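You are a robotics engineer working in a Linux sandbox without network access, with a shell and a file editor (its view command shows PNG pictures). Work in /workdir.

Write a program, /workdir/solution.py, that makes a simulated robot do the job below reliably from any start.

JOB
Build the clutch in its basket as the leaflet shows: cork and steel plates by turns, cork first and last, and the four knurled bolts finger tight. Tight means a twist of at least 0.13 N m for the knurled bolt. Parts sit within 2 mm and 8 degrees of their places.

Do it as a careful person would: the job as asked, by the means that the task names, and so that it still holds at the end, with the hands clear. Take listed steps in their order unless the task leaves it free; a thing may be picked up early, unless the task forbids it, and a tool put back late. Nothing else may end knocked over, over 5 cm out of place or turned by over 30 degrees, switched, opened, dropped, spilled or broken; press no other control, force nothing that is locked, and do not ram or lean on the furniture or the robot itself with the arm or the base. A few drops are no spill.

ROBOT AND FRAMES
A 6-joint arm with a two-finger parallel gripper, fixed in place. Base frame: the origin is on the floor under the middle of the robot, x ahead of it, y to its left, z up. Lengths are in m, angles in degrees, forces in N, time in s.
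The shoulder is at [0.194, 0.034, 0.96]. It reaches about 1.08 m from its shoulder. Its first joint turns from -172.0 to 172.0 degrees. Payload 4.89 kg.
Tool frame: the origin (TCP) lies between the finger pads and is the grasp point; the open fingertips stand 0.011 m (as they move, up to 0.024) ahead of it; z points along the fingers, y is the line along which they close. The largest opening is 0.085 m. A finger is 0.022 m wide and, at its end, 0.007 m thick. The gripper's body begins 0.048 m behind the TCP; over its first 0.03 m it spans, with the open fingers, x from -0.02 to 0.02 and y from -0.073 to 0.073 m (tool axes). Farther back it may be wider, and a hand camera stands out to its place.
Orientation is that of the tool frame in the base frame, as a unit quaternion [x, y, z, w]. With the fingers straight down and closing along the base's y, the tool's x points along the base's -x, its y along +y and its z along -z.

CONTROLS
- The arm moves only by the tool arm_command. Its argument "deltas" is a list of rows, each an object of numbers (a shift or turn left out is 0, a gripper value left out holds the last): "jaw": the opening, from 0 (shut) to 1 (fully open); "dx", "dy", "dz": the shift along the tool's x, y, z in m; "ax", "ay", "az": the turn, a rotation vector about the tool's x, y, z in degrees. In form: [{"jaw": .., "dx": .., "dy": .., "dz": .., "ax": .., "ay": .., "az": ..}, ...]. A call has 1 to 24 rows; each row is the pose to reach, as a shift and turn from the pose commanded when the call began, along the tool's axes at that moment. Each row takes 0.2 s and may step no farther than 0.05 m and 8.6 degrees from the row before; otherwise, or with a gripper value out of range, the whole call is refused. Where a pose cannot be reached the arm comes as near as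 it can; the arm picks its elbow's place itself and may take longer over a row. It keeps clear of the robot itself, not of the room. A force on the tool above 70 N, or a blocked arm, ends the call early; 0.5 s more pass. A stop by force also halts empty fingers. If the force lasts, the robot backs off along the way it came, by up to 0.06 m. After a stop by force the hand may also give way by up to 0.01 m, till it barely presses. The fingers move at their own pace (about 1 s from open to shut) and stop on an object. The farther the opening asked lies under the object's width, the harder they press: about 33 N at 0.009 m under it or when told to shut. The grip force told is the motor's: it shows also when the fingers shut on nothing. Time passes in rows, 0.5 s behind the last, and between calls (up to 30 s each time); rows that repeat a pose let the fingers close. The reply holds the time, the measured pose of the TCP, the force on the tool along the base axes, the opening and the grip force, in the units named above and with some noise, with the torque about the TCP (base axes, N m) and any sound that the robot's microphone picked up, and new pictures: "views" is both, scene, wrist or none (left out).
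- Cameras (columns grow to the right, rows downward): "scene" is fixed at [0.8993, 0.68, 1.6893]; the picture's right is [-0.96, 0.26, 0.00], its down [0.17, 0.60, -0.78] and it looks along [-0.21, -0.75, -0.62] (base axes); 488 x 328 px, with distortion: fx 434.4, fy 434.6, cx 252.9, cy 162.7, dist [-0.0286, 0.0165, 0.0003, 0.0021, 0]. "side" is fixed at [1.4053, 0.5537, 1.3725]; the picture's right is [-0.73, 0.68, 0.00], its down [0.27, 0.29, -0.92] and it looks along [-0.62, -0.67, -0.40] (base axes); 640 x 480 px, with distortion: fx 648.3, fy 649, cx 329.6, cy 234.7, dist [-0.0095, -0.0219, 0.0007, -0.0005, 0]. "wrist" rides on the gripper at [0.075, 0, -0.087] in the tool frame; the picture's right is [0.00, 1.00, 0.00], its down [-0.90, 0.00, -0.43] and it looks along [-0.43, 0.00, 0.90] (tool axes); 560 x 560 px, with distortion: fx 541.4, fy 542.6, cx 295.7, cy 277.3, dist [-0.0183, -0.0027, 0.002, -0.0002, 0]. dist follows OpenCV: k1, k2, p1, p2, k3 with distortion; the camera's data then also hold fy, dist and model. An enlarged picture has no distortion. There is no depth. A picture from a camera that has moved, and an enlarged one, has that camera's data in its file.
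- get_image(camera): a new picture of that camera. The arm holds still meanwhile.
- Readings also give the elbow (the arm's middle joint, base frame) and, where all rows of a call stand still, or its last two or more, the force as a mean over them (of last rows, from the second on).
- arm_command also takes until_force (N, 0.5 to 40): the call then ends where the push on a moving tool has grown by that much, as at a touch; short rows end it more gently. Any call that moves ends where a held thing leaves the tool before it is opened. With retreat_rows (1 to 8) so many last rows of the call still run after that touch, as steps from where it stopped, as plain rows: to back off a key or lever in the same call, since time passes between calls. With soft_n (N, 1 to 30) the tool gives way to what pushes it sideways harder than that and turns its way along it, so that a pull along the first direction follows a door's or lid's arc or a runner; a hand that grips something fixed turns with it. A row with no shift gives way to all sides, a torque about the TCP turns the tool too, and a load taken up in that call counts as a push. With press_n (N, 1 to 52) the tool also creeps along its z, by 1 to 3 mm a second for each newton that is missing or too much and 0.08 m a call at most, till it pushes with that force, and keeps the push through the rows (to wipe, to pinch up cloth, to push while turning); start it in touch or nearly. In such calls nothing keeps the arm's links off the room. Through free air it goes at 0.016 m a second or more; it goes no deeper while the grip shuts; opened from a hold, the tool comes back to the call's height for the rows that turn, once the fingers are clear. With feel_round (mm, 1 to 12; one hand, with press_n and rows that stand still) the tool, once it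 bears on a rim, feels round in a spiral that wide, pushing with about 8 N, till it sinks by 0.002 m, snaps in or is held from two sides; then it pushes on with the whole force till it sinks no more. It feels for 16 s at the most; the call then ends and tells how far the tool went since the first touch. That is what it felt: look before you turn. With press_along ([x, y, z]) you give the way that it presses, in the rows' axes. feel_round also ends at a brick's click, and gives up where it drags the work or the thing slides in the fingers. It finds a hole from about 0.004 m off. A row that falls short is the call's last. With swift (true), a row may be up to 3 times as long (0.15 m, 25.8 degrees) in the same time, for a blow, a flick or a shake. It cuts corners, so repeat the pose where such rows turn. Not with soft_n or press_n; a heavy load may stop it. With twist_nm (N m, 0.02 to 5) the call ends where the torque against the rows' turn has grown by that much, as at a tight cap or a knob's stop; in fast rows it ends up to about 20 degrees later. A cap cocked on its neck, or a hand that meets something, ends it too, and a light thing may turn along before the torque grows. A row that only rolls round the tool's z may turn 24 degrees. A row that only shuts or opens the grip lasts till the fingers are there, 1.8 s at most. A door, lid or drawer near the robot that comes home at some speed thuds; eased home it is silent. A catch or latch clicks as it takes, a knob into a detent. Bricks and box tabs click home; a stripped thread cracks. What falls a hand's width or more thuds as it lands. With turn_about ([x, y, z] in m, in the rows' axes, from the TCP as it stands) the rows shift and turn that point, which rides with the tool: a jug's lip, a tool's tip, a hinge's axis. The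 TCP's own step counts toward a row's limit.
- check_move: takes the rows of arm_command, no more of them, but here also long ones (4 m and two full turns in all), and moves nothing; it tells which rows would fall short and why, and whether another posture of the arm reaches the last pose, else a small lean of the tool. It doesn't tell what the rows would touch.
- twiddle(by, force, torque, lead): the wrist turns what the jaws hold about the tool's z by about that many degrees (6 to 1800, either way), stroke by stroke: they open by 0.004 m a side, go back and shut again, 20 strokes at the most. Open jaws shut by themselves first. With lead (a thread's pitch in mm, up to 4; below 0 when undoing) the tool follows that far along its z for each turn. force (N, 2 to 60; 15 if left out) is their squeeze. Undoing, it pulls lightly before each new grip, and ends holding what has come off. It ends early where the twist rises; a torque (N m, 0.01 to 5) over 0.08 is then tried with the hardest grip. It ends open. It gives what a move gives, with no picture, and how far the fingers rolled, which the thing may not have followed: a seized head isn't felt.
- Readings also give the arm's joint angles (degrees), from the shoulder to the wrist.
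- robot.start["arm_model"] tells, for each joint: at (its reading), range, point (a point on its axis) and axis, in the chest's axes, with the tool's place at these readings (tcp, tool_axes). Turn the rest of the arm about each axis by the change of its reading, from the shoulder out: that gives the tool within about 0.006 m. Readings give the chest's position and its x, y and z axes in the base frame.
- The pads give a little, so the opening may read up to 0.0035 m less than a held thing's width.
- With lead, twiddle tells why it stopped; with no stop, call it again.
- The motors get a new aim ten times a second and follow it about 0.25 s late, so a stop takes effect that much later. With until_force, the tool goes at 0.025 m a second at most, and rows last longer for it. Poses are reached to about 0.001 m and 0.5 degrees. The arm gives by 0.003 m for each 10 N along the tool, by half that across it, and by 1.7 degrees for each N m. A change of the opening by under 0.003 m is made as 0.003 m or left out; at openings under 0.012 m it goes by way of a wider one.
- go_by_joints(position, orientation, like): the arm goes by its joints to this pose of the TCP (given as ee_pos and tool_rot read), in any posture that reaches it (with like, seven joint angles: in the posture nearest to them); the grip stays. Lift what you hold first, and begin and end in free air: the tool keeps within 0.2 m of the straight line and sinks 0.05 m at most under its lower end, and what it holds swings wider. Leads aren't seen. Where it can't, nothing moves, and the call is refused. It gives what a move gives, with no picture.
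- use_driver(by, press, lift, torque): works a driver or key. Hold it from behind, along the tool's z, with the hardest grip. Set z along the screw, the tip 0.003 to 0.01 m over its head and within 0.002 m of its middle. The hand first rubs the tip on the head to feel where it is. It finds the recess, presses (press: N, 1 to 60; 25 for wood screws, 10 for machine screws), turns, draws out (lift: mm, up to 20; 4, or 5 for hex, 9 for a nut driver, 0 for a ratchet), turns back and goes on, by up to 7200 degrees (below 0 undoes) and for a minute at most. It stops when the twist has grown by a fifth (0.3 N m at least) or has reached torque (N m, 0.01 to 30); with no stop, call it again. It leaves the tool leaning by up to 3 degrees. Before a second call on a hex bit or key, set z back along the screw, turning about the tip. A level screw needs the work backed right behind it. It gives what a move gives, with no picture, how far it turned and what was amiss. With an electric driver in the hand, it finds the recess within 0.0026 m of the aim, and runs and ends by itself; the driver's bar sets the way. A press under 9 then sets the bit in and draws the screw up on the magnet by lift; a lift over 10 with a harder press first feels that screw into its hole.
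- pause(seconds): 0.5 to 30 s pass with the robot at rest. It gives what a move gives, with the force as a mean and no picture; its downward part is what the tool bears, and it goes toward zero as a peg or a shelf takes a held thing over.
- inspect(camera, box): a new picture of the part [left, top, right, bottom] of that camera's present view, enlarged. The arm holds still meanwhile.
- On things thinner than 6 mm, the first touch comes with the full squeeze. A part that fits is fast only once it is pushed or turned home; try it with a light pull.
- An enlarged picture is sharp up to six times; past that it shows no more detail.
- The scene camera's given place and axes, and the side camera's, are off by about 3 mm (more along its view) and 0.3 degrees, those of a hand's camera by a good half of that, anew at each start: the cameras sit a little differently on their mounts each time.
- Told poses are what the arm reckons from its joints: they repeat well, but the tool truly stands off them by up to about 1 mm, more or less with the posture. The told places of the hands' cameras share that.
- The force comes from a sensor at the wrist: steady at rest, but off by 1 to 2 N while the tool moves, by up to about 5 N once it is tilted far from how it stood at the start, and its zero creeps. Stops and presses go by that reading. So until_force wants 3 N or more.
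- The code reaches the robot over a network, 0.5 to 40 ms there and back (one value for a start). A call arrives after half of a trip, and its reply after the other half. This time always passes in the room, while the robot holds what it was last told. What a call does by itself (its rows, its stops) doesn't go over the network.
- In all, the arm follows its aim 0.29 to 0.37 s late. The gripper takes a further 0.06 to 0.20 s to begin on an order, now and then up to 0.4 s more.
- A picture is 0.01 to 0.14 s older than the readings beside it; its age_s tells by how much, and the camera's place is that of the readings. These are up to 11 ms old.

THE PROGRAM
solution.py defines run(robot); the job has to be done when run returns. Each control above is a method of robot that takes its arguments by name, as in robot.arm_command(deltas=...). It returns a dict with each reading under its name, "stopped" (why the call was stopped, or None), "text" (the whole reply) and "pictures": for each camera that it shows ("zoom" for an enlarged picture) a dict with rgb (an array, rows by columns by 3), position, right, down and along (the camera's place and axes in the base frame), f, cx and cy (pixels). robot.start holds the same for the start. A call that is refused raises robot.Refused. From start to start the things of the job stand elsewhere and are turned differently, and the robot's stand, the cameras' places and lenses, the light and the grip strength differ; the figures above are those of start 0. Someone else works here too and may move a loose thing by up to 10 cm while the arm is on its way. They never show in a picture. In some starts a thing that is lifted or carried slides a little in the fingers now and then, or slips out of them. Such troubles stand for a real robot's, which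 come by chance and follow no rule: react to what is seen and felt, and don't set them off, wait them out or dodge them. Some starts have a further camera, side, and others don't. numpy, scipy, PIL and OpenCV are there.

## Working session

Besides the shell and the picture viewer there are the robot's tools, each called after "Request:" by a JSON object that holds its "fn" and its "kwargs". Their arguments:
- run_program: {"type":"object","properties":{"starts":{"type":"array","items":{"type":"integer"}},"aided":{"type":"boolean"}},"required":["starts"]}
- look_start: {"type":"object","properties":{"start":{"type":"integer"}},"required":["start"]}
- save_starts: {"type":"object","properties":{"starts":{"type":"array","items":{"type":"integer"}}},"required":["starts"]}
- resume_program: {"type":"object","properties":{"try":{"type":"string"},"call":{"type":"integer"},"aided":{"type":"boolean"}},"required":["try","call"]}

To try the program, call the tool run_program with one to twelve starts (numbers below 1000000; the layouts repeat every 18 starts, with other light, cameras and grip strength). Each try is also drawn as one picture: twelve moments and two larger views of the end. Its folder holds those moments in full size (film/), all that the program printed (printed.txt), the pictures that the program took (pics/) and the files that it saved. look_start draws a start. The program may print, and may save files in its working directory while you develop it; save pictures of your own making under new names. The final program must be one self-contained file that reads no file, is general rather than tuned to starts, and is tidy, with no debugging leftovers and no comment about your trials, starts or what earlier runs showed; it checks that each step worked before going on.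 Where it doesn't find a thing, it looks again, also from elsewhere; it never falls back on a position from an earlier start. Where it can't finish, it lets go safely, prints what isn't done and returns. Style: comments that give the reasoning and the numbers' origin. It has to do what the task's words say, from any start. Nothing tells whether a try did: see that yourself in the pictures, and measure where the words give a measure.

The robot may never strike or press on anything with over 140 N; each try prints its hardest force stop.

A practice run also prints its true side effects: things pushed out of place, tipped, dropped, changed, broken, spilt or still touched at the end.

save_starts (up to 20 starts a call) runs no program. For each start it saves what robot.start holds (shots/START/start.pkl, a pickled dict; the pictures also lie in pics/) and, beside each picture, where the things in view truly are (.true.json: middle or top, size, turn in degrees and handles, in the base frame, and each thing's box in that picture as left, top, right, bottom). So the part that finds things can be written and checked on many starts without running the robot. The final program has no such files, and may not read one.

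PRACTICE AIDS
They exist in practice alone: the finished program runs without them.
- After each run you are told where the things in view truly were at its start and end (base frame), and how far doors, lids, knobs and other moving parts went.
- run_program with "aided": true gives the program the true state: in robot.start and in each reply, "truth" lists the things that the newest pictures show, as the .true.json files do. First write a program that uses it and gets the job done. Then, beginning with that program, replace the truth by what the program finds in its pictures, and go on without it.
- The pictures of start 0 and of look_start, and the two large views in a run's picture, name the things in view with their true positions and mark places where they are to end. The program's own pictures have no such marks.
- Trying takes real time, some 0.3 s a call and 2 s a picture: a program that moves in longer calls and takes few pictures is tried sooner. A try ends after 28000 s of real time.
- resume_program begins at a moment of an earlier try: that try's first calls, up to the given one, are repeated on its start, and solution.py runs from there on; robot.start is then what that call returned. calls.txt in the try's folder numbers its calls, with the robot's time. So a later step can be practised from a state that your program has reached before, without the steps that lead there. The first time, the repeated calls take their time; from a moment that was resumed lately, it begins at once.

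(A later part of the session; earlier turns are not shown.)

View /workdir/pics/ends.png

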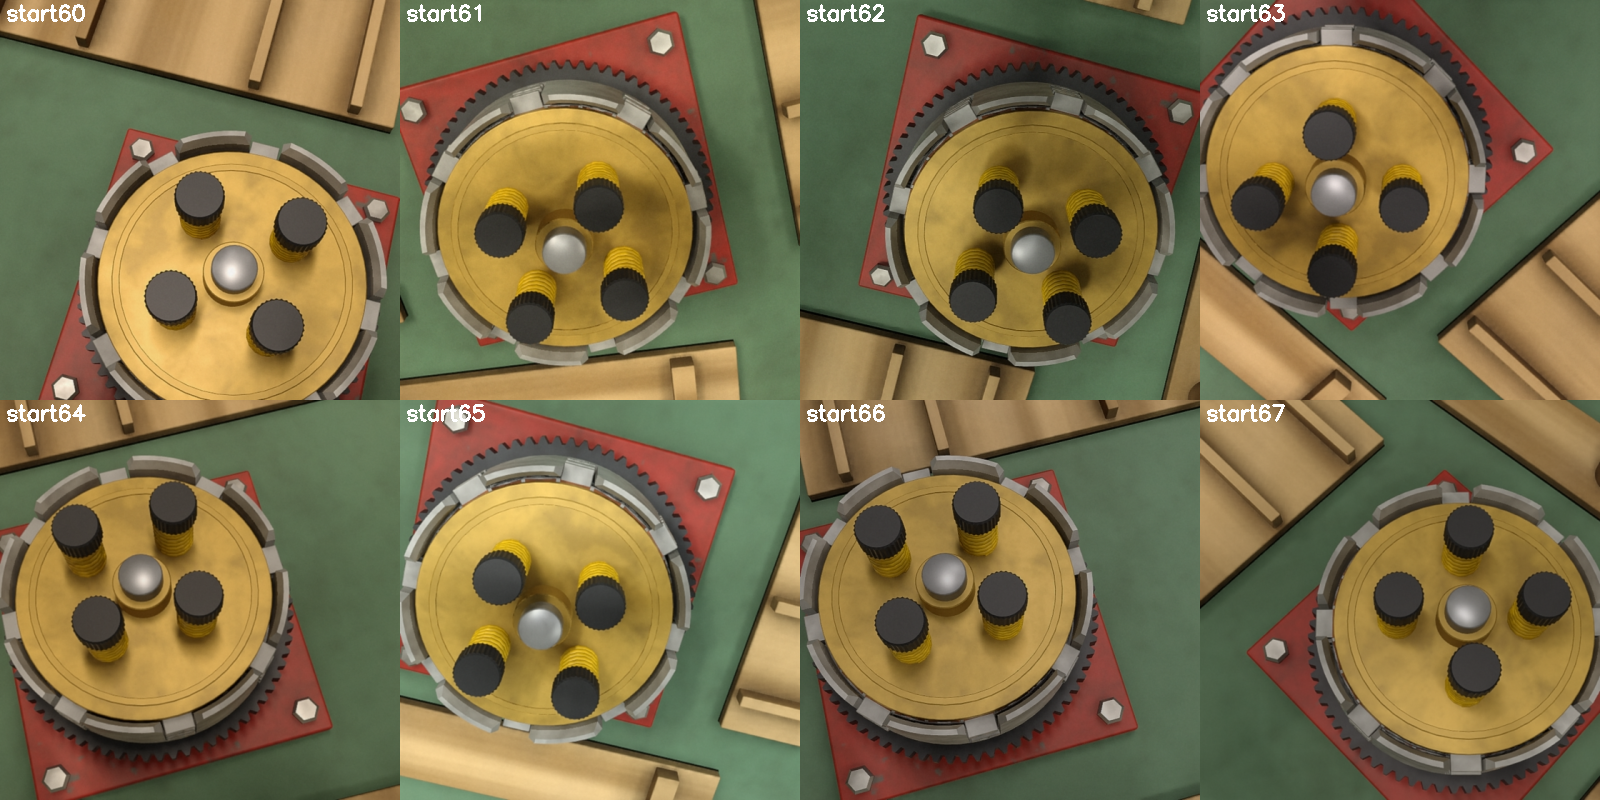

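```bash
cd /workdir && cat > dev/why.py <<'EOF'
import sys,glob,cv2,numpy as np
ims=[]
for d in sys.argv[1:]:
    fs=sorted(glob.glob(d+'/pics/*.png'),key=lambda f:int(f.split('/')[-1].split('_')[0]))
    kinds=['zoom' in f for f in fs]
    starts=[i for i in range(1,len(fs)-3) if kinds[i-1] and not any(kinds[i:i+3])][1:]
    msgs=[l.strip() for l in open(d+'/printed.txt') if 'tight' not in l]
    print(d,len(starts),len(msgs))
    for i,m in zip(starts,msgs):
        if 'show' in m or 'seat' in m or 'go in' in m:
            im=cv2.resize(cv2.imread(fs[i-3]),(400,400),interpolation=cv2.INTER_AREA)
            cv2.putText(im,d[-2:]+' '+fs[i-3].split('/')[-1][:3]+' '+m.split(': ')[1][4:],(6,20),0,.5,(255,255,255),2); ims.append(im)
while len(ims)%4: ims.append(0*ims[0])
cv2.imwrite('pics/why.png',np.vstack([np.hstack(ims[i:i+4]) for i in range(0,len(ims),4)]))
EOF
python3 dev/why.py runs/048_start57 runs/048_start59 runs/049_start6[02346]
```

```text
runs/048_start57 6 6
runs/048_start59 1 1
runs/049_start60 4 4
runs/049_start62 3 3
runs/049_start63 2 2
runs/049_start64 2 2
runs/049_start66 2 2
```

View /workdir/pics/why.png

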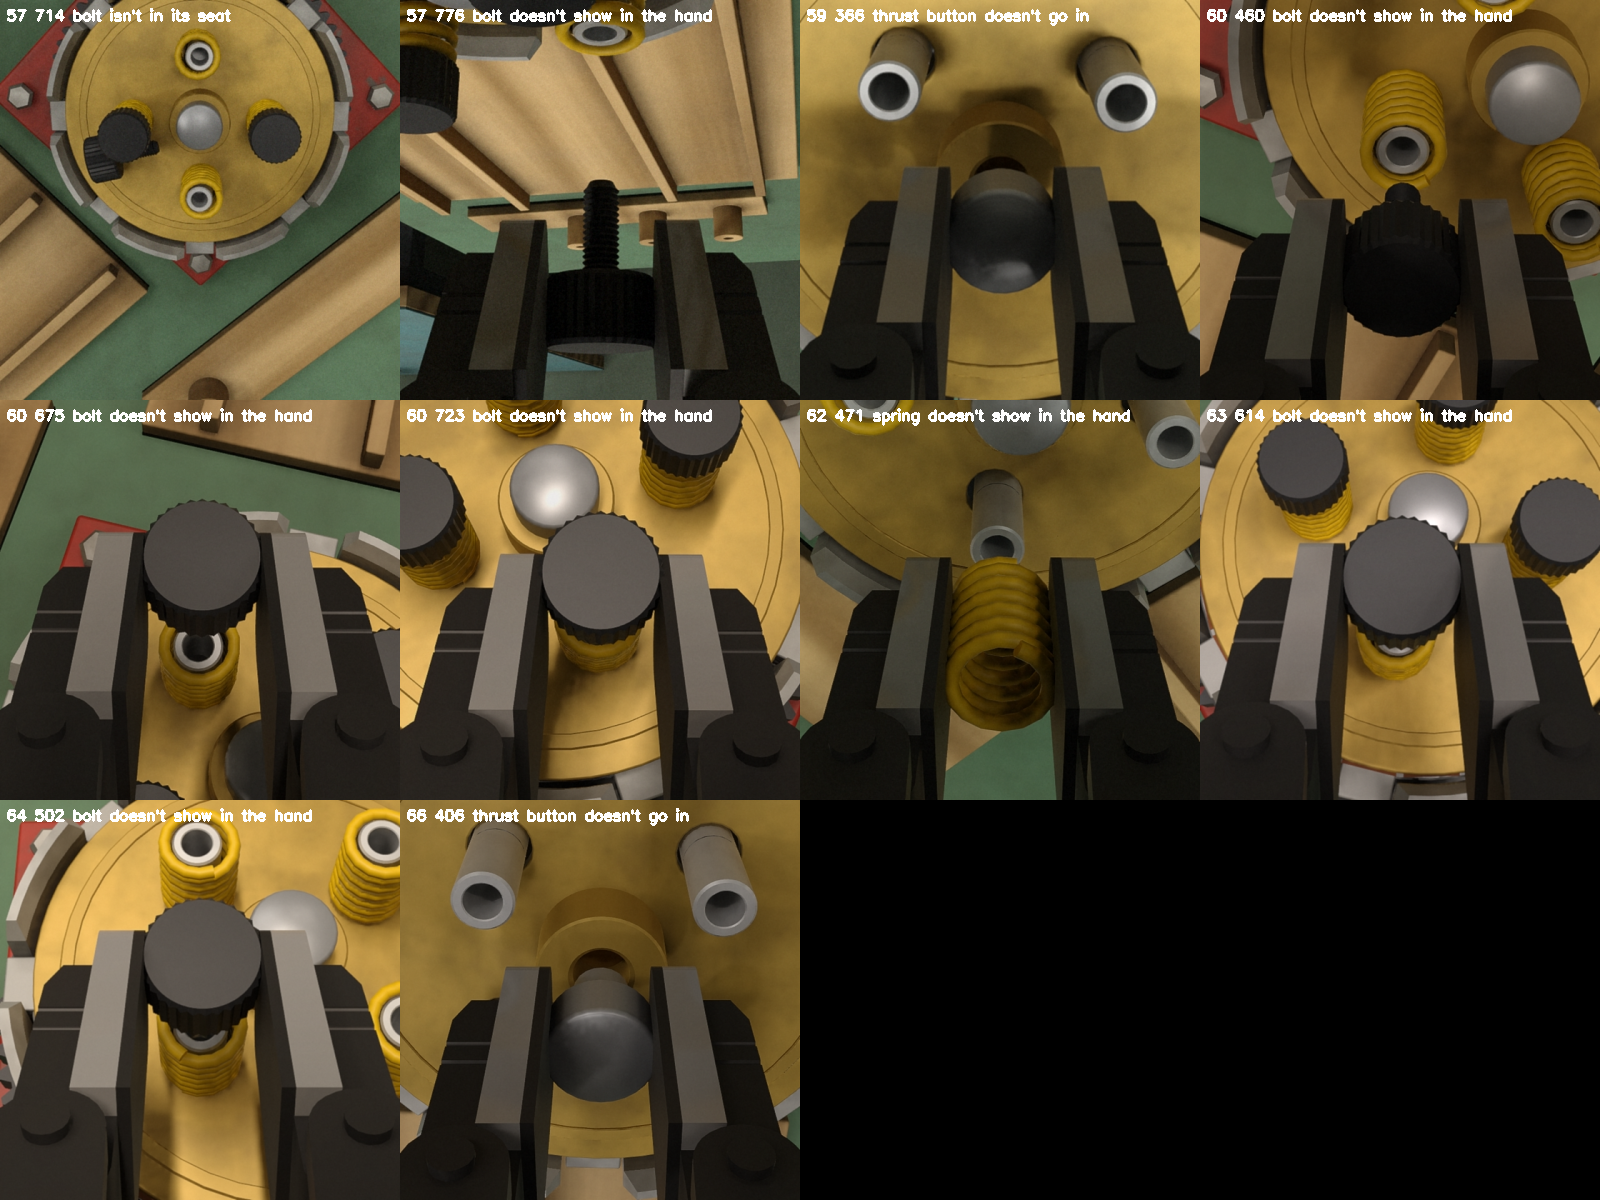

